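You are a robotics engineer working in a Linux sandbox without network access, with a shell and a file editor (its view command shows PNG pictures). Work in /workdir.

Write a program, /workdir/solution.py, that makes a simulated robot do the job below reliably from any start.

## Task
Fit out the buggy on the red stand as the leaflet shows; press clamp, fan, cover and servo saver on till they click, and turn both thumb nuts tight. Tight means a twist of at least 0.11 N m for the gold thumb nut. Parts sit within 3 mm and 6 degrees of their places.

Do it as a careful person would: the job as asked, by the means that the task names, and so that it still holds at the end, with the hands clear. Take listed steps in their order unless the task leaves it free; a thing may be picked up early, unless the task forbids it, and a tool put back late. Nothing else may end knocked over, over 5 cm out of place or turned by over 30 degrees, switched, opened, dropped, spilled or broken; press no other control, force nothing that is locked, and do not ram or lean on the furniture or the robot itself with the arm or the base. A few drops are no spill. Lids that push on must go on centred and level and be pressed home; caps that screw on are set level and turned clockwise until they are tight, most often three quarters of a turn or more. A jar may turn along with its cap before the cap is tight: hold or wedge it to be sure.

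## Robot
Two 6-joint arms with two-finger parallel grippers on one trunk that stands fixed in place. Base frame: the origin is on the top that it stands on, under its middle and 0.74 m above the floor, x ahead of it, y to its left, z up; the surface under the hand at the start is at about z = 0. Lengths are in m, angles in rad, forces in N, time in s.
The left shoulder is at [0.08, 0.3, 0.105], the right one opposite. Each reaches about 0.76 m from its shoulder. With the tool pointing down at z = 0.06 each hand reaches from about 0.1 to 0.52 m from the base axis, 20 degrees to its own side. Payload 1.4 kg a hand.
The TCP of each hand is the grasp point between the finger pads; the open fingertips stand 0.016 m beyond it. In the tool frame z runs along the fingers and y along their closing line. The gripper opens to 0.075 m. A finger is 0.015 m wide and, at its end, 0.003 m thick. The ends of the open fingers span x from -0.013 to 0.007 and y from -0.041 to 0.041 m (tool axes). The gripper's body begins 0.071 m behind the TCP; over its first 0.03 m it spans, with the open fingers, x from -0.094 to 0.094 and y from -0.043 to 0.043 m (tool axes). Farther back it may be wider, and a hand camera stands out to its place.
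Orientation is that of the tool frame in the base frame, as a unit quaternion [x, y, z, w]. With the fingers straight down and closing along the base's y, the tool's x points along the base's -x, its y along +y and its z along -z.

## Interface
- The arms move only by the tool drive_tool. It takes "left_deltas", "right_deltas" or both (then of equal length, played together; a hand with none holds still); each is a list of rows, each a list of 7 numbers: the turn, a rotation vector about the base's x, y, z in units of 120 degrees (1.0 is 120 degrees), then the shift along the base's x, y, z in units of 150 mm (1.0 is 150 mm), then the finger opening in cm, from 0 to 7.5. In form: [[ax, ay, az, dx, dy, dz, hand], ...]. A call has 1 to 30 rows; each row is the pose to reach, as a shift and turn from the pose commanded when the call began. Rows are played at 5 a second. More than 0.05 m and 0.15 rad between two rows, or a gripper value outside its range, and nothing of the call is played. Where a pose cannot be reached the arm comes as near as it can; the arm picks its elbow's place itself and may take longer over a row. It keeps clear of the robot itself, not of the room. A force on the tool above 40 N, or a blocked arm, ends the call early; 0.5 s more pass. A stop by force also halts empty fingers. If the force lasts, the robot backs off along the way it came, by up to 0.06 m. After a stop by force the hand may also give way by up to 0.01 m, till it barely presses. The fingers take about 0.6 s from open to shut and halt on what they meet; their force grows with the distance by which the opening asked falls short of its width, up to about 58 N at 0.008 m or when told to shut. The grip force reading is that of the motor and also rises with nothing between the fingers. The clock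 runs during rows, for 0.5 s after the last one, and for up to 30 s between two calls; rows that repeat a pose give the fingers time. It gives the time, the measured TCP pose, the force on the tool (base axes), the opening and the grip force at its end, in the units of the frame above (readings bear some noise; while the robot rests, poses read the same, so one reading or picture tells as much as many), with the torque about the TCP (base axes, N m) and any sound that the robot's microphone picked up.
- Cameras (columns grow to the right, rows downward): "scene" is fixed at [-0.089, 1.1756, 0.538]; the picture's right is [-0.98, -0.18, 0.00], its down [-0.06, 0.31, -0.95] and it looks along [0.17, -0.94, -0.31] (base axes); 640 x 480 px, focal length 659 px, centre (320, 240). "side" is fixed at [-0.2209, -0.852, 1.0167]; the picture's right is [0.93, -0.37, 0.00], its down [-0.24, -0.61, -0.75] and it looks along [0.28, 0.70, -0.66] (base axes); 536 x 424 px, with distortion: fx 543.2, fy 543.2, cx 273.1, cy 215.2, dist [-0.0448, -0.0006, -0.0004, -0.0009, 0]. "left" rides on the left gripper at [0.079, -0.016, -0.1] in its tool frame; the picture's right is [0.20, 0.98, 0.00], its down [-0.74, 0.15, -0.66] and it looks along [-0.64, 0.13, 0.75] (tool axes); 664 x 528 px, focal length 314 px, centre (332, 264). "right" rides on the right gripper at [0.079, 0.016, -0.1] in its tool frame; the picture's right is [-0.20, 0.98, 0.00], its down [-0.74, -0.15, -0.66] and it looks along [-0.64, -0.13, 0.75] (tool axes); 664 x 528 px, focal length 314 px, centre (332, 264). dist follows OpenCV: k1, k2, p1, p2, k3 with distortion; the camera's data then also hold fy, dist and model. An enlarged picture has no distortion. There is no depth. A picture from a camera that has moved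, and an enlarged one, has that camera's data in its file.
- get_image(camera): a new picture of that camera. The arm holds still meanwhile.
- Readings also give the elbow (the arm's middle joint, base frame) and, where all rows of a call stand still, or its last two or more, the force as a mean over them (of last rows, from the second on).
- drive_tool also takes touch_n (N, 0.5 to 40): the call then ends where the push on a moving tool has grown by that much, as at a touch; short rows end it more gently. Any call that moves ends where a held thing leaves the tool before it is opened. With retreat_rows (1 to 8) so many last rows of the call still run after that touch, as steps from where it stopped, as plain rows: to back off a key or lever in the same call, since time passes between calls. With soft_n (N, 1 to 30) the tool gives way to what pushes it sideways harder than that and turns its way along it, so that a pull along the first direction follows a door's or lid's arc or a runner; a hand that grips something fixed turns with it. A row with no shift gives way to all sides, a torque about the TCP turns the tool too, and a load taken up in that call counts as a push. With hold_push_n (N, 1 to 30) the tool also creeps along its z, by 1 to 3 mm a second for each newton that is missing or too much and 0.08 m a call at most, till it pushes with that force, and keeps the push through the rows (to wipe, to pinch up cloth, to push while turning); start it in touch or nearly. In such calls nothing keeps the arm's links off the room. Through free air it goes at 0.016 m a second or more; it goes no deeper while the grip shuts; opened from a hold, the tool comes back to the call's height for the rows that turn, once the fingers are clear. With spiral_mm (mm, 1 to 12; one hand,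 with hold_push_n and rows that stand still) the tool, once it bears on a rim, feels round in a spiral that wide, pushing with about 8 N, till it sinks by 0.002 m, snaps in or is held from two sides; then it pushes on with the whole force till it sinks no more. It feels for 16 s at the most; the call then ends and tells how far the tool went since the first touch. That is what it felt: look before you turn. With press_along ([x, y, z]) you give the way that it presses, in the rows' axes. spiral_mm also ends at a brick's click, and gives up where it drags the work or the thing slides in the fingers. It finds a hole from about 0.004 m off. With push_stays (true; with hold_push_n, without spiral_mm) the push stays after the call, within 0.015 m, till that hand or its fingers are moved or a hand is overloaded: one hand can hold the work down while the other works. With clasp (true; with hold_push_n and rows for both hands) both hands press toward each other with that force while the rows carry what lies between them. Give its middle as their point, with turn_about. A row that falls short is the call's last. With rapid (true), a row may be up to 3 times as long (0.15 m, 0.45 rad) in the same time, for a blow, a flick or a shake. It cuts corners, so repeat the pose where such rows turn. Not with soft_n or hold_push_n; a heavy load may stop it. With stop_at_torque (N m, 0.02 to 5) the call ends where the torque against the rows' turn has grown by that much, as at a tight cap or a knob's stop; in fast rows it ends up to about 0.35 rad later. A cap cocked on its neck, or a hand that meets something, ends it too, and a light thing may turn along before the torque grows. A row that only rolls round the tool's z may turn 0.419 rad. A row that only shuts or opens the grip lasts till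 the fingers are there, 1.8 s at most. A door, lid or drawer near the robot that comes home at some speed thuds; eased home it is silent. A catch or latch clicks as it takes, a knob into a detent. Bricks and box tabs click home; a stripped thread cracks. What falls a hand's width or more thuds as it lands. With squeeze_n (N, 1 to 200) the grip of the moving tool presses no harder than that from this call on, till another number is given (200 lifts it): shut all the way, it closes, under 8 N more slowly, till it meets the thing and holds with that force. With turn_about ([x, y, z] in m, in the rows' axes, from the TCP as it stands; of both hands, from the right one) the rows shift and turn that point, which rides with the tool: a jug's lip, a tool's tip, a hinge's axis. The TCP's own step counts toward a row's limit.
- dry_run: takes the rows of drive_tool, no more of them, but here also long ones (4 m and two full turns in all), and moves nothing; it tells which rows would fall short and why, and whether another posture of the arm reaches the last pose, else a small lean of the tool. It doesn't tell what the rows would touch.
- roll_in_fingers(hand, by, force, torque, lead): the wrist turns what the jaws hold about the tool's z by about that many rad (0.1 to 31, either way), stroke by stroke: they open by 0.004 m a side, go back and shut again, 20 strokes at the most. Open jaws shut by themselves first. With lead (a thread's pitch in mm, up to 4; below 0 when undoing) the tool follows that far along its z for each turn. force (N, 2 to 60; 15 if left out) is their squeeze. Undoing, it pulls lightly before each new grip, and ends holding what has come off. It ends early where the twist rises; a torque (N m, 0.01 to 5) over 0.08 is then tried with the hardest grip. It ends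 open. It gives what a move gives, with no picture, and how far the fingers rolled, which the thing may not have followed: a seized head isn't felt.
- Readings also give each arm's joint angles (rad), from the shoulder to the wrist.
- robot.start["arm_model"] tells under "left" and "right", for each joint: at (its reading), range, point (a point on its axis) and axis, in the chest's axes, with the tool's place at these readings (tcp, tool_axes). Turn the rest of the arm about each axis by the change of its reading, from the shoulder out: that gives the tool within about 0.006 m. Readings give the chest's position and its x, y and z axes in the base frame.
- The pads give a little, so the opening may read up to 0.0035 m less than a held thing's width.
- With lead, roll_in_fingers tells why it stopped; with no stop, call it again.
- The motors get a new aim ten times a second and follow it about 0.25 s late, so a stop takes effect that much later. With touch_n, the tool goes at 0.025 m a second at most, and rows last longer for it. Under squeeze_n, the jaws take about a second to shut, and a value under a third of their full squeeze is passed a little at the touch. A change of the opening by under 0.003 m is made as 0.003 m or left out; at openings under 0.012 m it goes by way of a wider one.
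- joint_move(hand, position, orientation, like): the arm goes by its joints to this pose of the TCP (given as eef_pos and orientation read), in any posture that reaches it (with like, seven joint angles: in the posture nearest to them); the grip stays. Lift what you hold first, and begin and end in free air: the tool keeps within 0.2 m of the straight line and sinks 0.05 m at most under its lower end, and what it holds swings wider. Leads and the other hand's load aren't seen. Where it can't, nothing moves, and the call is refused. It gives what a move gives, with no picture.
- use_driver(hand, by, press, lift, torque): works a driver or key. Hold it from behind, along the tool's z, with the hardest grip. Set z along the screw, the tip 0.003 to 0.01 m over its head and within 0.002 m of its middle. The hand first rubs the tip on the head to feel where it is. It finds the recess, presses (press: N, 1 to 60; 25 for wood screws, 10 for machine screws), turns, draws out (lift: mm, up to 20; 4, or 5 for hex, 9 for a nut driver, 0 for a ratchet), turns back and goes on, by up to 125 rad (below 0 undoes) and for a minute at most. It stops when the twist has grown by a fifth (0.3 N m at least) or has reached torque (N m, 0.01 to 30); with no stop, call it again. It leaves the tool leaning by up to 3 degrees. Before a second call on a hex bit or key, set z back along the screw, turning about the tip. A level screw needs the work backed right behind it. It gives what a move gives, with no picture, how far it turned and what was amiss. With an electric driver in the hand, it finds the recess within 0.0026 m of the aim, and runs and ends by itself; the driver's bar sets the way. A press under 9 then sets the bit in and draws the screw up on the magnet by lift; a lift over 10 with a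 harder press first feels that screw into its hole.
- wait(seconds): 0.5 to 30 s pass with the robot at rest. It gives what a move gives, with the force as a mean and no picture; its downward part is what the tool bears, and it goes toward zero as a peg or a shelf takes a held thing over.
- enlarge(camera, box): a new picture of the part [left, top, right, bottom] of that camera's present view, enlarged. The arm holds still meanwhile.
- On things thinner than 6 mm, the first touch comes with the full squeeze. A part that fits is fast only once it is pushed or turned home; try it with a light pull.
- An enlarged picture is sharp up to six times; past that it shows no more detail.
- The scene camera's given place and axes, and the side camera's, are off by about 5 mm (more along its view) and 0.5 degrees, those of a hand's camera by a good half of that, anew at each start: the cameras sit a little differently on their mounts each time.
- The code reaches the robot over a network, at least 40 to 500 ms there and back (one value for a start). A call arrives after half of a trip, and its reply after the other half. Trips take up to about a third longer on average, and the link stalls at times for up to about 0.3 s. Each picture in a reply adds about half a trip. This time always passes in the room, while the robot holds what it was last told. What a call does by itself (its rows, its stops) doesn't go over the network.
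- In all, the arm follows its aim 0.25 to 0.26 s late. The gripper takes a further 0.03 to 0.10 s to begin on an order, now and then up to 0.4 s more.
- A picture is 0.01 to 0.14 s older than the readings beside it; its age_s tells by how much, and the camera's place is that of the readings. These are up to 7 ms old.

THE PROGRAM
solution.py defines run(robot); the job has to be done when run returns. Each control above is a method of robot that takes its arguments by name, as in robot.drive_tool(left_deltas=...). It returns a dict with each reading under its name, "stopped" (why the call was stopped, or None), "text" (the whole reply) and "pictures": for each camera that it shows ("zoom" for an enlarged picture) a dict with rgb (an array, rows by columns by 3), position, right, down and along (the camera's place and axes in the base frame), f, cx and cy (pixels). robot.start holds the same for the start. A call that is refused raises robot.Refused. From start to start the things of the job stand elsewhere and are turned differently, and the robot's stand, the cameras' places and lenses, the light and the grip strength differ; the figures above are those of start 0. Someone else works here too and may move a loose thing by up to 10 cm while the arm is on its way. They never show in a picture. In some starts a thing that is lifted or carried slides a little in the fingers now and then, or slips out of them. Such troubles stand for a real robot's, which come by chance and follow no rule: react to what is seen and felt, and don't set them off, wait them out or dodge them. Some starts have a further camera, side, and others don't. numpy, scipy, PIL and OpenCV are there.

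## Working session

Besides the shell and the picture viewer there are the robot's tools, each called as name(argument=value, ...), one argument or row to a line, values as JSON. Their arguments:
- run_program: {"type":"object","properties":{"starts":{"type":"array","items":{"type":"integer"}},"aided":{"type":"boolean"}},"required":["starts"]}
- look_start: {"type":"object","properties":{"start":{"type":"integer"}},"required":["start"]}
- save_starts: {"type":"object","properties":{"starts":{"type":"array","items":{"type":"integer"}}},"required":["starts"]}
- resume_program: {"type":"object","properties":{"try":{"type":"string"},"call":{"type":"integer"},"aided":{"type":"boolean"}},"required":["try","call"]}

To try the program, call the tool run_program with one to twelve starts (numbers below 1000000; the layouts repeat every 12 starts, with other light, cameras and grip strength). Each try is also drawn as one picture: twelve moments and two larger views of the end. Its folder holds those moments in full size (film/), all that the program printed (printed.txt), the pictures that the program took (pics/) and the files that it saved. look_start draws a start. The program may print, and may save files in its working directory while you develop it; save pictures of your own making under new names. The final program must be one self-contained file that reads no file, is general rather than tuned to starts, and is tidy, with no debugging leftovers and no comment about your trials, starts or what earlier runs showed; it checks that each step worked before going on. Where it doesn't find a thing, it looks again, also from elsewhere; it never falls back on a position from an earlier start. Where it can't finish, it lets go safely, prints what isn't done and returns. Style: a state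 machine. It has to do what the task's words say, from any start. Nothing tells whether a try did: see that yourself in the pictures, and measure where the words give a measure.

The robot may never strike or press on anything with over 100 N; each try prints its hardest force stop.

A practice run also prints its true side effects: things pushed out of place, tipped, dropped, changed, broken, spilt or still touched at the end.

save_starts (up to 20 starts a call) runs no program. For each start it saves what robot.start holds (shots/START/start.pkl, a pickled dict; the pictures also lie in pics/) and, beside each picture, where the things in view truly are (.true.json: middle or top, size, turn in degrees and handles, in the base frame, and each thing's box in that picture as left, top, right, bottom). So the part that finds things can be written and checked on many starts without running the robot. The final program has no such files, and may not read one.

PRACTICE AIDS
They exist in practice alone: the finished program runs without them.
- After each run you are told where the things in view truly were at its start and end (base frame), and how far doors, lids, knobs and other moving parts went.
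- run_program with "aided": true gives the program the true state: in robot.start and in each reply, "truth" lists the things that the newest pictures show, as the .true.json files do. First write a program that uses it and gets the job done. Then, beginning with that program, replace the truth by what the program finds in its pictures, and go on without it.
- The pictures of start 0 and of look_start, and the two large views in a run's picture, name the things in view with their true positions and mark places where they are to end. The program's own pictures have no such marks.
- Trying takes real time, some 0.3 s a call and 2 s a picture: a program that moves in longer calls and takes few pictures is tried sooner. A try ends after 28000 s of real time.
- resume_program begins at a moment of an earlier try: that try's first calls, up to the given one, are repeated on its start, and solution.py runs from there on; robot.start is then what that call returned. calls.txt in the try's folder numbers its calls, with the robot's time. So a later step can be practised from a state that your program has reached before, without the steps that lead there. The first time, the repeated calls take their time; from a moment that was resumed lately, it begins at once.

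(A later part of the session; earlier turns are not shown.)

```bash
cd /workdir; cat src/s9_handling.py
```

```text
from s8_sighting import *  # DEV
from devtruth import versus, nut_truth  # DEV

# ----------------------------------------------------------------------------------------------------------------------
# Handwork
# ----------------------------------------------------------------------------------------------------------------------
NUT_TWIST = 0.13     # N m; the stop goes by what the twist has beyond the joints' friction
NUT_SQUEEZE = 40     # N; with this grip the fingers slip on the knurl before the thread can strip


class Lost(Trouble):
    """A part is not where it was believed to be."""


class Hand:
    """What an arm does with parts."""

    def __init__(self, bench, arm):
        self.bench, self.arm = bench, arm

    @property
    def where(self):
        """The pose of the part in the hand."""
        return self.arm.tool() @ self.arm.held

    def go(self, tool, gap=None):
        self.bench.travel(self.arm, self.arm.solve(tool)[0], gap)

    def carry(self, poses, step=0.012, force=None, point=None):
        """Leads the part through some poses; at the last one it bears with a force on a point given in its own frame."""
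        point = apply(poses[-1], np.zeros(3) if point is None else point)
        self.arm.glide([where @ inv(self.arm.held) for where in poses], step, None, force, point)

    def hover(self, where, tolerance=0.0006):
        self.carry([where])
        self.arm.settle(where @ inv(self.arm.held), tolerance)

    # Taking and leaving

    def look_again(self, part, where):
        """Has a last look at a part, and one more for as long as it is not quite where it was."""
        arm, part.where = self.arm, where
        for _ in range(3):
            sight, before = arm.look([zoom_on(arm, corners_round(part.kind, part.where))]), part.middle
            fit = fit_part(self.bench, sight, part, [0.006, 0.006, 0.001, 0.006, 0.006, 0.1], 0.05)
            if fit.points < 40:
                return
            part.where = sight.camera @ fit.where if fit.score > 0.3 else part.where
            if fit.score <= 0.3 or norm((part.where - where)[:3, 3]) > 0.02:
                break
            if norm(part.middle - before) < 0.006:
                return
        raise Lost(f'the {part.kind.name} is not where it was')

    def grab(self, part, hold):
        """Closes the fingers on a part."""
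        arm, kind = self.arm, part.kind
        self.go(shifted(hold.tool, hold.open_way[-1]), hold.gap)
        self.look_again(part, hold.where)
        versus(part, part.where)  # DEV
        tool = part.where @ hold.grasp
        near = shifted(tool, unit(hold.open_way[0]) * min(0.01, norm(hold.open_way[0])))
        arm.glide([shifted(tool, offset) for offset in hold.open_way[::-1]] + [near])
        arm.settle(near, 0.001, 2)
        arm.glide([tool], 0.003)
        arm.settle(tool, 0.001, 2)
        miss = (inv(tool) @ arm.tool())[:3, 3]
        if norm(miss) > 0.005:
            note('miss', miss * 1000, arm.reading('force'))  # DEV
            raise Trouble(f'the fingers do not get round the {kind.name}')
        arm.set_grip(0)
        note('grip', miss * 1000, arm.gap * 1000, hold.width * 1000, arm.reading('gripper_force'), arm.reading('force'))  # DEV
        if not self.grips(hold):
            self.leave(hold.gap, hold.open_way)
            raise Lost(f'the fingers did not close on the {kind.name} as they should')
        arm.load, arm.held = part, shifted(inv(hold.grasp), -miss * (1, 0, 1))

    def lift(self, hold):
        tool = self.arm.tool()
        self.arm.glide([shifted(tool, offset) for offset in hold.loaded_way], 0.008)
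        note('lifted', self.arm.gap * 1000, self.arm.reading('force'), (self.arm.tool() - tool)[:3, 3] * 1000 - hold.loaded_way[-1] * 1000)  # DEV

    def grips(self, hold):
        return abs(self.arm.gap + 0.0007 - hold.width) < 0.003

    def check_load(self, sight=None):
        """Finds how the part sits in the fingers; tells whether it could be made out."""
        arm = self.arm
        if arm.gap < 0.003:
            raise Lost(f'the {arm.load.kind.name} has left the fingers')
        fit = fit_load(self.bench, sight or arm.look([zoom_on(arm, corners_round(arm.load.kind, self.where))]))
        if fit.score > 0.4:
            arm.held = arm.mount @ fit.where
        return fit.score > 0.5

    def has_slid(self, hold):
        slip = self.arm.held @ hold.grasp
        return norm(apply(slip, TIP) - TIP) > 0.007 or norm(turn_of(slip[:3, :3])) > 10 * DEG

    def leave(self, gap, way):
        """Opens the fingers and draws the hand back."""
        arm = self.arm
        arm.load = None
        arm.glide([arm.tool()])
        arm.set_grip(gap)
        tool = arm.tool()
        arm.glide([shifted(tool, offset) for offset in way], 0.008)

    def back_off(self):
        """Draws the hand, and what it holds, into free air."""
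        arm, space = self.arm, self.bench.space(self.arm)
        if space.all(arm.q[None])[0] < 0.008:
            tool, load = arm.tool(), apply(arm.held, skin(arm.load.kind)) if arm.load else finger_cloud(arm.gap, FINGER_EDGES)
            way = way_out(space, tool, arm.gap, load)[1] or [unit(Z - tool[:3, 2]) * 0.03]
            arm.glide([shifted(tool, offset) for offset in way], 0.006)

    def let_go(self, gap):
        self.arm.load = None
        self.arm.set_grip(max(self.arm.gap, gap))
        self.back_off()

    def land(self, where, beyond=0.004):
        """Lowers the part to a pose and some way beyond; tells how far above that pose it comes to rest."""
        self.hover(shifted(where, Z * 0.003))
        self.carry([shifted(where, -Z * beyond)], 0.0015)
        return (self.where - where)[2, 3]

    def put_down(self, hold):
        part = self.arm.load
        self.go(shifted(hold.tool, hold.loaded_way[-1]))
        self.check_load()
        self.carry([shifted(hold.where, offset) for offset in hold.loaded_way[::-1]])
        self.land(hold.where)
        part.where = resting(part.kind, self.where)
        note('put down', *self.off(hold.where))  # DEV
        self.leave(hold.gap, hold.open_way)

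    # Raking

    def rake(self, sweep):
        """Pushes a part along with the strap, bit by bit for as long as it yields, and comes back the same way."""
        arm, part = self.arm, sweep.pushed
        sight = arm.look([None, zoom_on(arm, corners_round(STRAP, self.where))])
        self.check_load(sight)
        world = fit_buggy(self.bench, sight)
        start = sweep.where if world is None else world @ sweep.where
        way = [shifted(start, offset) for offset in sweep.loaded_way]
        self.carry(way[::-1], 0.008)
        self.hover(start, 0.001)
        for offset in along([sweep.shift], 0.025):
            self.carry([shifted(start, offset)], 0.006, unit(offset) * 0.5 * part.kind.weight, apply(inv(start), part.middle))
            note('raked', offset * 1000, *self.off(shifted(start, offset)))  # DEV
            if (shifted(start, offset) - self.where)[:3, 3] @ unit(offset) > 0.012:
                break
        part.where = shifted(part.where, unit(sweep.shift) * max((self.where - start)[:3, 3] @ unit(sweep.shift) - RAKE_GAP, 0))
        self.carry([start, *way], 0.01)

    # Seating

    def sight_seat(self, seat):
        """Looks at the part in the hand and at its seat; gives the seat as the arm has it."""
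        arm, kind = self.arm, self.arm.load.kind
        sight = arm.look([None, zoom_on(arm, np.vstack([corners_round(kind, where) for where in (seat, self.where)]))])
        self.check_load(sight)
        world = fit_buggy(self.bench, sight)
        if world is None:
            raise Trouble('the buggy is not where it was')
        arm.load.where = sight.tool @ arm.held
        versus(arm.load, arm.load.where)  # DEV
        for base in self.bench.parts:
            if base.kind.name == kind.base:
                fit = fit_part(self.bench, sight, base, [0.0005, 0.0005, 0.0003, 0.005, 0.005, 0.015])
                base.where = sight.camera @ fit.where if fit.score > 0.5 else base.where
                versus(base, base.where)  # DEV
                seat = base.where @ inv(base.seat) @ seat
        return world @ seat

    def approach(self, hold, wary):
        """Brings the part over its seat; gives the seat as the arm has it. If wary, a part that has slid is not seated."""
        kind = self.arm.load.kind
        self.go(shifted(hold.tool, hold.loaded_way[-1]))
        if (not self.check_load() or self.has_slid(hold)) and wary:
            raise Trouble(f'the {kind.name} does not sit well in the fingers')
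        self.carry([shifted(hold.where, offset) for offset in hold.loaded_way[:0:-1] + [Z * (kind.entry + 0.007)]])
        seat = self.sight_seat(hold.where)
        self.hover(shifted(seat, Z * (kind.entry + 0.004)), 0.001)
        return seat

    def seat(self, hold, wary):
        """Puts the part in its place and presses it on if it has to click; the fingers stay on it."""
        kind = self.arm.load.kind
        way_in = {MOTOR: self.lay_in, CLAMP: self.clip_on, SAVER: self.slip_on, STRAP: self.slip_on, NUT: self.slip_on}
        seat = self.approach(hold, wary)
        for _ in range(3):
            clicks = self.arm.link.clicks
            with contextlib.suppress(Stopped):
                if way_in.get(kind, self.slide_in)(seat) and (kind.button is None or self.press(clicks)):
                    return
            if self.arm.link.clicks > clicks and kind.button is not None or not self.comes_off():
                return
            self.carry([shifted(self.where, Z * 0.003), shifted(seat, Z * (kind.entry + 0.007))], 0.004)
            seat = self.sight_seat(hold.where)
        raise Trouble(f'the {kind.name} does not go into its place')

    def lay_in(self, seat):
        """Lowers the motor behind its front plate, and then along that plate past the stop at its rear."""
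        ahead = seat[:3, 0]
        self.hover(shifted(seat, Z * (MOTOR.entry + 0.003) - ahead * 0.0025), 0.001)
        self.carry([shifted(seat, Z * 0.014 - ahead * 0.0025)], 0.002)
        note('behind', *self.off(seat))  # DEV
        for height, down in ((0.014, 0), (MOTOR.drop, 1)):
            self.carry([shifted(seat, Z * height + ahead * 0.0015)], 0.0012, ahead * 1.4 - Z * down)
            note('along', *self.off(seat))  # DEV
        self.carry([shifted(seat, Z * MOTOR.drop + ahead * 0.0007)], 0.0012)
        note('laid', *self.off(seat))  # DEV
        return (self.where - seat)[2, 3] < MOTOR.drop + 0.0028

    def clip_on(self, seat):
        height = self.land(shifted(seat, Z * CLAMP.rim), 0.006)
        note('laid', *self.off(seat))  # DEV
        return height < 0.006

    def slip_on(self, seat):
        """Taps the part on its studs, each time where its holes are the most likely to meet them, till it sinks.

        The first tap is meant to miss. It tells how high the studs are, and so how far the camera was out along its view.
        Where the part sinks only a little, it is on the edge of a hole, and the next taps stay close by.
        """
        kind, tool = self.arm.load.kind, self.arm.tool()
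        guesses = self.bench.random.standard_t(5, (700, 3)) * (0.0013, 0.0013, 0.004 * (kind is STRAP))
        chances, bias = np.ones(len(guesses)), np.zeros(3)

        def nearness(aim):
            return np.exp(-(norm((guesses - aim) * (1, 1, 0.08 * (kind is STRAP))) / 0.0011) ** 2)

        view, neighbours = (tool @ self.arm.mount - seat)[:3, 3], nearness(guesses[:, None])
        rise = self.tap(seat, np.r_[unit(inv(seat)[:2, :3] @ tool[:3, 1]) * 0.0038, 0])[1]
        seat = shifted(seat, np.clip(rise, -0.0035, 0.0035) * np.r_[0.6 * view[:2] / view[2], 1])
        for _ in range(18):
            aim = guesses[(neighbours @ chances).argmax()] - bias
            tried, rise = self.tap(seat, aim)
            if rise > -0.0009:
                seat = shifted(seat, Z * 0.5 * rise)
                chances *= 1 - 0.75 * nearness(tried)
            elif self.sink(seat, max(kind.rim - 0.005, 0)) < 0.7 * kind.rim:
                return kind is not STRAP or self.sink(seat, 0) < 0.003
            else:
                chances *= 0.2 + nearness(tried) ** 0.4 * (1 - 0.7 * nearness(tried) ** 3)
            bias += 0.35 * (tried - aim - bias)
        return False

    def tap(self, seat, aim):
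        """Sets the part on its studs at an (x, y, yaw); gives the one at which it rests, and how far above their tops."""
        rim = self.arm.load.kind.rim
        top = seat @ flat(*aim[:2], rim, aim[2])
        above = shifted(top, Z * 0.003)
        self.carry([shifted(self.where, Z * max(0, (above - self.where)[2, 3])), above, top], 0.0015)
        note('tap', aim * 1000)  # DEV
        height = self.sink(seat, rim - 0.001)
        here = inv(seat) @ self.where
        return np.r_[here[:2, 3], yaw_of(here)], height - rim

    def sink(self, seat, height):
        """Pushes the part straight down toward a height over its seat; gives the height that it gets to."""
        here = inv(seat) @ self.where
        self.carry([seat @ flat(*here[:2, 3], height, yaw_of(here))] * 2, 0.002, -Z * 3.5)
        note('   sink', height * 1000, *self.off(seat))  # DEV
        return (self.where - seat)[2, 3]

    def off(self, seat):  # DEV
        return np.r_[(self.where - seat)[:3, 3] * 1000, turn_of((self.where @ inv(seat))[:3, :3]) / DEG], self.arm.reading('force')  # DEV

    def slide_in(self, seat):
        """Sets the part on the rim of its tray, dips one corner into it, slides that home and brings the rest down."""
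        kind = self.arm.load.kind
        way = np.r_[np.sign(inv(seat)[:2, :3] @ self.arm.tool()[:3, 0] + 0.01 * np.array([1, -1])) * (kind.corner != 0), 0]
        low = np.r_[kind.corner, 0] * way
        onward, push = seat[:3, :3] @ way, 1.8 + 0.4 * kind.weight
        start = shifted(seat, Z * kind.rim - onward * (0.0024 + 0.0002 * kind.weight))
        rim = self.land(start)
        note('rim', *self.off(seat))  # DEV
        angles = 0.0015 / np.clip(np.abs(kind.corner), 0.0143, 0.0344) * np.sign(low[:2])
        dip = pose(turn([-angles[1], angles[0], 0]))
        self.carry([shifted(start, Z * rim) @ dip], 0.003, -Z * 3, low)
        note('dip', *self.off(seat))  # DEV
        home = shifted(seat, onward * 0.0007 + Z * rim)
        self.carry([shifted(home, Z * kind.rim) @ dip], 0.001, onward * push - Z * 2, low)
        note('slid', *self.off(seat))  # DEV
        self.carry([shifted(home, Z * (kind.rim - 0.002)), home], 0.002, onward * push - Z * 4)
        note('level', *self.off(seat))  # DEV
        self.carry([shifted(seat, Z * rim)], 0.001, -Z * 4)
        note('down', *self.off(seat))  # DEV
        return kind.button is not None or (self.where - seat)[2, 3] - rim < 0.4 * kind.rim

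    def press(self, clicks):
        """Pushes the part straight down, harder and harder; tells whether it has clicked."""
        where, button, link = self.where, self.arm.load.kind.button, self.arm.link
        for force in range(9, 50, 6):
            if link.clicks > clicks or self.arm.reading('force')[2] > 28:
                break
            self.carry([where] * 2, 0.001, -Z * force, button * (1, 1, 0))
            note('press', force, *self.off(where))  # DEV
        self.carry([where] * 2, 0.001)
        return link.clicks > clicks

    def comes_off(self):
        """Tries the part with a pull that is too light to lift the buggy."""
        where = self.where
        self.carry([shifted(where, Z * 0.007)], 0.002)
        note('pull', *self.off(where))  # DEV
        if (self.where - where)[2, 3] > 0.0025:
            return True
        self.carry([where], 0.002)
        return False

    # Tightening

    def tighten(self, arc):
        """Turns a nut stroke by stroke, till the twist has ended two strokes on end."""
        arm, stops = self.arm, 0
        self.go(shifted(arc[0], Z * 0.035), NUT_GAP)
        world = fit_buggy(self.bench, arm.look([None, FAR_HALF]))
        arc = arc if world is None else world @ arc
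        arm.glide([arc[0]], 0.008)
        for stroke in range(450 // len(arc)):
            arm.settle(arc[0], 0.001, 2)
            starting = stroke * len(arc) < 50
            arm.set_grip(0, 12 if starting else NUT_SQUEEZE)
            if abs(arm.gap - 0.019) > 0.003:
                raise Lost('the thumb nut is not on its stud')
            stops = stops + 1 if self.meets_twist(arc, 2 * starting) else 0
            reached = apart(arc, arm.tool())[1].argmin()
            note('stroke', stroke, stops, reached, arm.reading('wrist_torque'), nut_truth(arc))  # DEV
            arm.set_grip(NUT_GAP)
            if stops == 2:
                break
            arm.follow(arm.solve(arc[reached::-1])[0])
        arm.glide([shifted(arm.tool(), Z * 0.04)], 0.008)
        return stops == 2

    def meets_twist(self, arc, push):
        way = self.arm.solve(arc[1:])[0]
        try:
            self.arm.follow(way, push=self.arm.bearing(way[len(way) // 2], -Z * push), stop_at_torque=NUT_TWIST)
        except Stopped as stop:
            if 'torque' not in str(stop):
                raise
            return True
        return False
```

```bash
cd /workdir; cat src/s5_planning.py; cat src/s8_sighting.py
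```

```text
from s3_models import *  # DEV
from s4_vision import *  # DEV

# ----------------------------------------------------------------------------------------------------------------------
# Room for the arms
# ----------------------------------------------------------------------------------------------------------------------
def distance_to(things, points, reach=FIELD_REACH):
    """Distance of points from the nearest of some (shape, pose) pairs, up to reach."""
    columns = np.ascontiguousarray(points.reshape(-1, 3).T)
    distance = np.full(columns.shape[1], reach)
    places, lows, highs = map(np.array, zip(*[(where, shape.low, shape.high) for shape, where in things]))
    middles = np.einsum('kij,kj->ki', places[:, :3, :3], lows + highs) / 2 + places[:, :3, 3]
    halves = np.einsum('kij,kj->ki', np.abs(places[:, :3, :3]), highs - lows) / 2 + reach
    for k in np.nonzero(((middles + halves > columns.min(1)) & (middles - halves < columns.max(1))).all(1))[0]:
        near = np.nonzero((np.abs(columns - middles[k, :, None]) < halves[k, :, None]).all(0))[0]
        if len(near):
            local = places[k, :3, :3].T @ (columns.take(near, 1) - places[k, :3, 3:])
            distance[near] = np.minimum(distance[near], things[k][0].distance(local))
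    return distance.reshape(points.shape[:-1])


def placed(frames, spheres):
    """Spheres given in a frame, for each of a stack of such frames."""
    centres = apply(frames, spheres[:, :3])
    return np.concatenate([centres, np.broadcast_to(spheres[:, 3:], centres.shape[:-1] + (1,))], -1)


def sphere_gap(a, b):
    """The least gap between many spheres and some others, for each of a stack; gaps over 0.1 are not told apart."""
    a = np.ascontiguousarray(np.swapaxes(a, -1, -2), np.float32)
    if b.ndim == 2:
        stack = (*range(a.ndim - 2), -1)
        outside = np.maximum(a[..., :3, :].min(stack) - b[:, :3], b[:, :3] - a[..., :3, :].max(stack))
        b = b[norm(np.maximum(outside, 0)) < 0.2]
    b = np.float32(b)
    squares = -2 * b[..., :3] @ a[..., :3, :] + (a[..., :3, :] ** 2).sum(-2, keepdims=True) + norm(b[..., :3])[..., None] ** 2
    return ((np.sqrt(np.abs(squares)) - b[..., 3:]).min(-2, initial=1) - a[..., 3, :]).min(-1)


def finger_cloud(gap, points=FINGER_POINTS):
    one = points + Y * gap / 2
    return np.vstack([one, one * (1, -1, 1)])


@functools.lru_cache(maxsize=40)
def finger_spheres(gap):
    rows = [((0, 2, 12), (0, 6, -14), 9), ((-14, 4, -2), (-24, 6, -14), 9), ((-4, 10, -28), (-34, 10, -28), 15),
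            ((-6, 14, -54), (-80, 14, -60), 20)]
    one = np.vstack([beads(*row) for row in rows]) + (0, gap / 2, 0, 0)
    return np.vstack([one, one * (1, -1, 1, 1)])


def arm_spheres(hand, frames, gap):
    """Spheres round the links, the palm and the fingers."""
    links = [placed(frames[k], spheres) for k, spheres in LINK_SPHERES]
    return links + [placed(frames[6], palm_spheres(hand)), placed(frames[6], finger_spheres(gap))]


def own_room(hand, q, gap):
    """How far a posture is from those that the robot refuses, as it keeps well off its own body."""
    frames = link_frames(hand, q)
    upper, _, wrist, _, palm, _ = arm_spheres(hand, frames, 0)
    fingers = placed(frames[6], np.pad(finger_cloud(gap, FINGER_EDGES), ((0, 0), (0, 1))))
    spheres = np.concatenate([wrist - (0, 0, 0, 0.011), palm - (0, 0, 0, 0.005), fingers + (0, 0, 0, 0.001)], -2)
    return np.minimum((distance_to(KEEP_OUT, spheres[..., :3]) - spheres[..., 3]).min(-1),
                      sphere_gap(spheres, np.concatenate([upper, placed(frames[0], SHOULDER)], -2)))


class Space:
    """Tells how much room an arm has in given postures, with its fingers and what they hold."""

    def __init__(self, arm, things, other, gap, load=None):
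        self.arm, self.things, self.other, self.gap, self.outline = arm, things, other, gap, FINGER_POINTS
        self.load = None if load is None else np.c_[load, np.zeros(len(load))]

    def room(self, spheres):
        distance = distance_to(self.things, spheres[..., :3])
        distance[distance > 0.99 * FIELD_REACH] = 1
        return (np.minimum(distance, spheres[..., 2]) - spheres[..., 3]).min(-1)

    def body(self, q, frames=None):
        """Room round the arm up to the palm; the links are known less well and count as thicker."""
        frames = frames or self.arm.frames(q)
        upper, fore, wrist, neck, palm, fingers = arm_spheres(self.arm.hand, frames, self.gap)
        ahead = ((frames[4] - frames[0])[..., :3, 3] * frames[0][..., :3, 0]).sum(-1)
        links, outer = np.concatenate([fore, wrist, neck], -2), np.concatenate([palm, fingers], -2)
        gaps = [self.room(palm), self.room(links) - 0.006, self.room(upper[..., 2:, :]) - 0.006,
                1.5 * (own_room(self.arm.hand, q, self.gap) - self.arm.shyness), sphere_gap(outer, upper),
                sphere_gap(outer, fore) - 0.004, sphere_gap(np.concatenate([upper, links, outer], -2), self.other) - 0.02, ahead - 0.03]
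        return np.min(gaps, 0)

    def fingers(self, tools, gap=None, things=None):
        """Room round the fingers themselves, the table left aside."""
        cloud = finger_cloud(self.gap if gap is None else gap, self.outline)
        return distance_to(self.things if things is None else things, apply(tools, cloud), 0.02).min(-1)

    def all(self, q):
        """Room for travelling."""
        frames = self.arm.frames(q)
        room = np.minimum(self.body(q, frames), self.room(placed(frames[6], finger_spheres(self.gap))) + 0.003)
        if self.load is not None:
            load = placed(frames[6], self.load)
            links = np.concatenate([placed(frames[k], spheres) for k, spheres in LINK_SPHERES[:2]], -2)
            room = np.min([room, self.room(load), sphere_gap(load, self.other) - 0.01, sphere_gap(load, links)], 0)
        return room

    def clear_way(self, a, b, ends, margin):
        """Whether the straight way between two postures is free; near the ends of the trip less room will do."""
        q = np.linspace(a, b, int(joint_span(b - a) / 0.012) + 2)
        need = np.min([np.minimum(margin, room - 0.001 + 0.2 * joint_span(q - end)) for end, room in ends], 0)
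        return all((self.all(q[k::4]) >= need[k::4]).all() for k in (2, 0, 1, 3) if len(q) > k)

    def route(self, start, goal):
        """Postures that lead from start to goal with as much room as is easily had; None if there is no way."""
        ends = list(zip((start, goal), self.all(np.array([start, goal]))))
        if self.clear_way(start, goal, ends, 0.022):
            return [start, goal]
        for margin, tries in ((0.022, 150), (0.014, 250), (0.008, 800)):
            way = self.joined([self.climbs(q, ends, margin) for q in (start, goal)], ends, margin, tries)
            if way:
                return self.shortened(way, ends, margin)
        return None

    def climbs(self, q, ends, margin):
        """The ways from a posture straight up to several heights, as far as they are free."""
        ways = [[q]]
        for higher, reach in zip(*self.arm.solve(pose(p=Z * [[0.03], [0.07], [0.12]]) @ self.arm.tool(q))):
            if reach < 0.01 or not self.clear_way(ways[-1][-1], higher, ends, margin):
                break
            ways.append(ways[-1] + [higher])
        return ways

    def joined(self, trees, ends, margin, tries):
        """Grows two trees of ways till they meet."""
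        for out, back in sorted(itertools.product(*trees), key=lambda pair: len(pair[0] + pair[1])):
            if self.clear_way(out[-1], back[-1], ends, margin):
                return out + back[::-1]
        (start, _), (goal, _) = ends
        random = np.random.default_rng(tries)
        for count in range(tries):
            grown, other = trees[count % 2], trees[1 - count % 2]
            centre = grown[random.integers(len(grown))][-1] if count % 3 else start + random.random() * (goal - start)
            aim = centre + (0, -0.15, 0, 0, 0, 0) + random.normal(size=6) * random.uniform(0.05, 0.3 + count / 600)
            aim = np.clip(aim, LOWER + 0.02, UPPER - 0.02)
            branch = min(grown, key=lambda path: joint_span(path[-1] - aim))
            if self.all(aim[None])[0] < margin or not self.clear_way(branch[-1], aim, ends, margin):
                continue
            grown.append(branch + [aim])
            for path in sorted(other, key=lambda path: joint_span(path[-1] - aim))[:2]:
                if self.clear_way(aim, path[-1], ends, margin):
                    way = grown[-1] + path[::-1]
                    return way[::-1] if count % 2 else way
        return None

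    def careful_route(self, start, goal, risks):
        """Like a route, but it keeps the load level and takes it where `risks` of the postures are low."""
        ends, random = list(zip((start, goal), self.all(np.array([start, goal])))), np.random.default_rng(0)
        tools = between(*self.arm.tool(np.array([start, goal])), random.random(2500))
        tools[:, :3, :3] = rot(2, random.normal(0, 1.2, len(tools))) @ tools[:, :3, :3]
        tools[:, :2, 3] += random.normal(0, 0.13, (len(tools), 2)) * random.random((len(tools), 1)) ** 0.5
        tools[:, 2, 3] += 0.05 + 0.13 * random.random(len(tools)) ** 2 - apply(tools, self.load[:, :3])[..., 2].min(1)
        q, reach = self.arm.solve(tools)
        q = q[reach > 0.05][:1000]
        climbs = [way[-1] for end in (start, goal) for way in self.climbs(end, ends, 0.02)[1:]]
        way = self.cheapest_way(np.vstack([start, goal, *climbs, q[self.all(q) > 0.02]]), ends, risks, 2)
        if way is None:
            return None
        stops = [a + share * (b - a) for a, b in zip(way, way[1:]) for share in (0, 1 / 3, 2 / 3)]
        return self.cheapest_way(np.vstack([start, goal, *stops[1:]]), ends, risks, 8, len(stops)) or way

    def cheapest_way(self, nodes, ends, risks, samples, neighbours=14):
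        """The least risky free way from the first posture to the second over some others."""
        spans = joint_span(nodes[:, None] - nodes)
        ranks = spans.argsort(1).argsort(1)
        ranks[:2] //= 4
        a, b = np.nonzero(np.triu(np.minimum(ranks, ranks.T) <= neighbours, 1))
        shares = (np.arange(samples)[:, None, None] + 0.5) / samples
        costs, free = np.zeros_like(spans), {}
        costs[a, b] = 0.08 + spans[a, b] * np.mean([risks(q) for q in nodes[a] + shares * (nodes[b] - nodes[a])], 0)
        for _ in range(60):
            onward, path = csgraph.dijkstra(csr_matrix(costs), False, 1, True)[1], [0]
            while onward[path[-1]] >= 0:
                path.append(onward[path[-1]])
            legs = [tuple(sorted(leg)) for leg in zip(path, path[1:])]
            for leg in set(legs) - set(free):
                free[leg] = self.clear_way(*nodes[list(leg)], ends, 0.018)
                costs[leg] *= free[leg]
            if all(map(free.get, legs)):
                return list(nodes[path]) if legs else None
        return None

    def shortened(self, way, ends, margin):
        short = [way[0]]
        while len(way) > 1:
            k = next(k for k in range(len(way) - 1, 0, -1) if k == 1 or self.clear_way(way[0], way[k], ends, margin))
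            way = way[k:]
            short.append(way[0])
        return short


def joint_span(change):
    """About how far the hand travels for a change of the joints."""
    return norm(change * (0.45, 0.45, 0.35, 0.27, 0.18, 0.12))
from s7_grasps import *  # DEV

# ----------------------------------------------------------------------------------------------------------------------
# Sightings: of the fingers, of the buggy, and of parts whose place is roughly known
# ----------------------------------------------------------------------------------------------------------------------
FAR_HALF = [166, 0, 498, 264]


def corners_round(kind, where, pad=0.012):
    return apply(where, np.array(list(itertools.product(*zip(kind.shape.low - pad, kind.shape.high + pad)))))


def zoom_on(arm, points, most=4.0):
    return box_round(apply(inv(arm.tool() @ arm.mount), points), 1.3, most)


def fit_mount(sight):
    """Finds how the camera sits on the hand from where the fingers show."""
    arm, shape, guess = sight.arm, sight.hand[0], inv(camera_mount(sight.arm.hand))
    starts = [best_shift(sight.views[0], shape, shifted(guess, Z * depth * MM), reach=20) for depth in range(-9, 10, 3)]
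    fits = [Fit(sight.views, shape, guess, [0.004] * 3 + [0.006] * 3, (), (12, 6, 3, 3), start=where)
            for where, _ in sorted(starts, key=lambda start: -start[1])[:3]]
    fit = max(fits, key=lambda fit: fit.score)
    note('mount', arm.hand, fit.score, step_of(inv(guess) @ fit.where) * 1000)  # DEV
    arm.mount = inv(fit.where)
    sight.camera = arm.tool(sight.q) @ arm.mount
    return fit.score


def fit_buggy(bench, sight):
    """Fits the buggy in a sight and lets the arm learn from it; gives the buggy's pose as the arm believed it, or None."""
    arm, view, guess = sight.arm, sight.views[0], inv(sight.camera)
    others = sight.seen([part.thing for part in bench.parts if part is not arm.load])
    others += [(arm.load.kind.shape, inv(arm.mount) @ arm.held)] if arm.load else []
    starts = [guess]
    if len(arm.fixes) < 3:
        axis = unit(apply(guess, BUGGY.middle))
        shifts = [best_shift(view, BUGGY, pose(turn(axis * k * 2.5 * DEG)) @ guess, others, 60) for k in range(-4, 5)]
        starts = [where for where, _ in sorted(shifts, key=lambda shift: -shift[1])[:3]]
    elif len(arm.fixes) < 8:
        starts = [best_shift(view, BUGGY, guess, others, 24)[0], guess]
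    finest = max(view.f for view in sight.views)
    for start in starts:
        fit = Fit(sight.views, BUGGY, guess, arm.doubt(sight) * 9, others, (0.025 * finest, 0.014 * finest, 6, 3.5), start)
        note('buggy', arm.hand, fit.score, fit.points, step_of(sight.camera @ fit.where) * 1000); show(fit, 'b')  # DEV
        as_believed = fit.points > 400 and np.less(apart(guess, fit.where), (0.003, 0.015)).all()
        if fit.score > (0.42 if as_believed else 0.6) and fit.points > 80:
            arm.learn(sight.q, fit)
            sight.camera, sight.located = inv(fit.where), True
            return arm.tool(sight.q) @ arm.mount @ fit.where
    return None


def free_views(bench, arm, targets, distances, elevations, margin, count):
    """Some postures, drawn by chance, in which the arm's camera faces one of the targets and the arm has room."""
    azimuths = np.arange(12) * 30 * DEG + bench.random.random()
    cameras = cameras_facing(np.zeros(3), distances, np.radians(elevations), azimuths)
    cameras = shifted(bench.random.choice(cameras, 4000), bench.random.choice(targets, 4000))
    q, reach = arm.solve(cameras @ inv(arm.mount))
    q, space, found = q[reach > 0.06], bench.planned_space(arm, None), []
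    for first in range(0, len(q), 100):
        if len(found) < count:
            found += list(q[first:first + 100][space.all(q[first:first + 100]) > margin])
    return found[:count]


def calibrate(bench, arm, fixes):
    """Shows the arm the buggy from several sides, till it knows where its hand truly is; yields the sights."""
    for _ in range(3 * fixes):
        if len(arm.fixes) >= fixes:
            return
        if len(arm.fixes) < 2:
            views = free_views(bench, arm, [Z * 0.05], [0.3, 0.33], [50, 65, 80], 0.05, 30)
        else:
            targets = bench.random.uniform((-0.06, -0.1, 0.05), (0.06, 0.1, 0.05), (30, 3))
            views = free_views(bench, arm, targets, [0.2, 0.24, 0.3], [35, 45, 55, 70, 85], 0.035, 30)
        if views:
            known = np.array([q for q, *_ in arm.fixes] or [arm.q])
            sign = 1 if arm.fixes else -1
            bench.travel(arm, max(views, key=lambda q: sign * norm(known - q).min()), OPEN)
            sight = arm.look([None, FAR_HALF])
            if not arm.fixes:
                fit_mount(sight)
            if fit_buggy(bench, sight) is not None:
                yield sight
    raise Trouble(f'the {arm.hand} camera does not make out the buggy')


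def fit_part(bench, sight, part, spread, search=0.0, shaded=False):
    """Fits a part near its believed pose; the spread is in the world's axes, the search an angle in the picture."""
    view, shape, guess = sight.views[-1], part.kind.shape, inv(sight.camera) @ part.where
    others = sight.seen([thing for thing in bench.things(part) if thing[0].exact])
    middle, fits = pose(part.where[:3, :3].T, shape.middle), []

    def fitted(start, near=guess):
        return Fit([view], shape, near, covariance_in(middle, spread), others, (view.f * 0.015, 8, 5), start, shaded)

    for yaw in (0, -6, 6, -12, 12) if search and part.kind is not NUT else (0,):
        start = guess @ middle @ flat(0, 0, 0, yaw * DEG) @ inv(middle)
        fits.append(fitted(best_shift(view, shape, start, others, view.f * search)[0] if search else start))
        if fits[-1].score > 0.8:
            break
    fit = max(fits, key=lambda fit: fit.score)
    if search and part.kind in (STRAP, PACK):
        slides = np.arange(0.007, 0.03 if fit.score > 0.85 else 0.075, 0.007)
        fits += [fitted(start, start) for start in fit.where @ flat(0, np.r_[slides, -slides])]
        fit = max(fits, key=lambda other: other.score + 0.01 * (other is fit))
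    note('part', part.kind.name, fit.score, fit.points, (sight.camera @ fit.where - part.where)[:3, 3] * 1000, turn_of((sight.camera @ fit.where @ inv(part.where))[:3, :3]) / DEG); show(fit, 'p')  # DEV
    return fit


def fit_placed(bench, sight, part, seat):
    """Fits a part that has been let go on its seat. It may also lie on the rim, with one side or with all."""
    kind, fits = part.kind, []
    rises = [pose(turn(np.cross(side, Z) * kind.rim / (2 * side @ side)), Z * kind.rim / 2) for side in sides(kind)]
    for off in [np.eye(4), pose(p=Z * (kind.drop if kind is NUT else kind.rim))] + rises:
        part.where = seat @ off
        fits.append(fit_part(bench, sight, part, [0.002] * 3 + [0.02, 0.02, 0.06], 0.03 * bool(fits), True))
        if fits[0].score > 0.93:
            break
    fit = max(fits, key=lambda fit: fit.score + 0.03 * (fit is fits[0]))
    part.where = sight.camera @ fit.where
    return fit


def sides(kind):
    """The middles of those sides of a part that can get caught on a rim."""
    axes = {MOTOR: [X], PACK: [Y], STRAP: [Y], SAVER: [], NUT: []}.get(kind, [X, Y])
    return [sign * axis * (kind.shape.high - kind.shape.low) / 2 for axis in axes for sign in (-1, 1)]


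def is_home(kind, where, seat):
    """Whether a part lies flat on its seat."""
    off = inv(seat) @ where
    heights = apply(off, [*sides(kind), np.zeros(3)])[:, 2]
    note('home?', heights.max() * 1000, np.ptp(heights) * 1000, off[:2, 3] * 1000, yaw_of(off) / DEG)  # DEV
    return (max(heights.max(), np.ptp(heights)) < np.clip(0.6 * kind.rim, 0.0024, 0.0036) and norm(off[:2, 3]) < 0.0045
            and (kind is NUT or abs(yaw_of(off)) < 6 * DEG))


def fit_load(bench, sight):
    """Fits the part in the hand. The fingers centre it and square it up along their closing line, but it may have slid."""
    arm, view, shape = sight.arm, sight.views[-1], sight.arm.load.kind.shape
    others = sight.seen([thing for thing in bench.things(arm.load) if thing[0].exact])
    spin, down = 0.1 if arm.load.kind is SAVER else 0.015, unit(-sight.tool[2, :3] * (1, 0, 1))

    def fitted(slide, tilt, looseness):
        held = pose(p=TIP + slide * down) @ pose(rot(1, tilt)) @ pose(p=-TIP) @ arm.held
        spread = [0.002 * looseness, 0.0004, 0.001 * looseness, 0.012, 0.04 * looseness, spin]
        prior = covariance_in(inv(held) @ pose(p=TIP), spread)
        return Fit([view], shape, inv(arm.mount) @ held, prior, others, (view.f * 0.02, 8, 5), shaded=True)

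    fit = fitted(0, 0, 1)
    if fit.score < 0.75:
        tried = [(slide * MM, 0) for slide in (4, 8, 12, 16)] + [(0, tilt * DEG) for tilt in (-25, -12, 12, 25)]
        other = max((fitted(*guess, 2.5) for guess in tried), key=lambda fit: fit.score)
        fit = other if other.score > fit.score + 0.1 else fit
    note('load', arm.load.kind.name, fit.score, fit.points, (arm.mount @ fit.where - arm.held)[:3, 3] * 1000, turn_of((arm.mount @ fit.where @ inv(arm.held))[:3, :3]) / DEG); show(fit, 'l')  # DEV
    return fit
```

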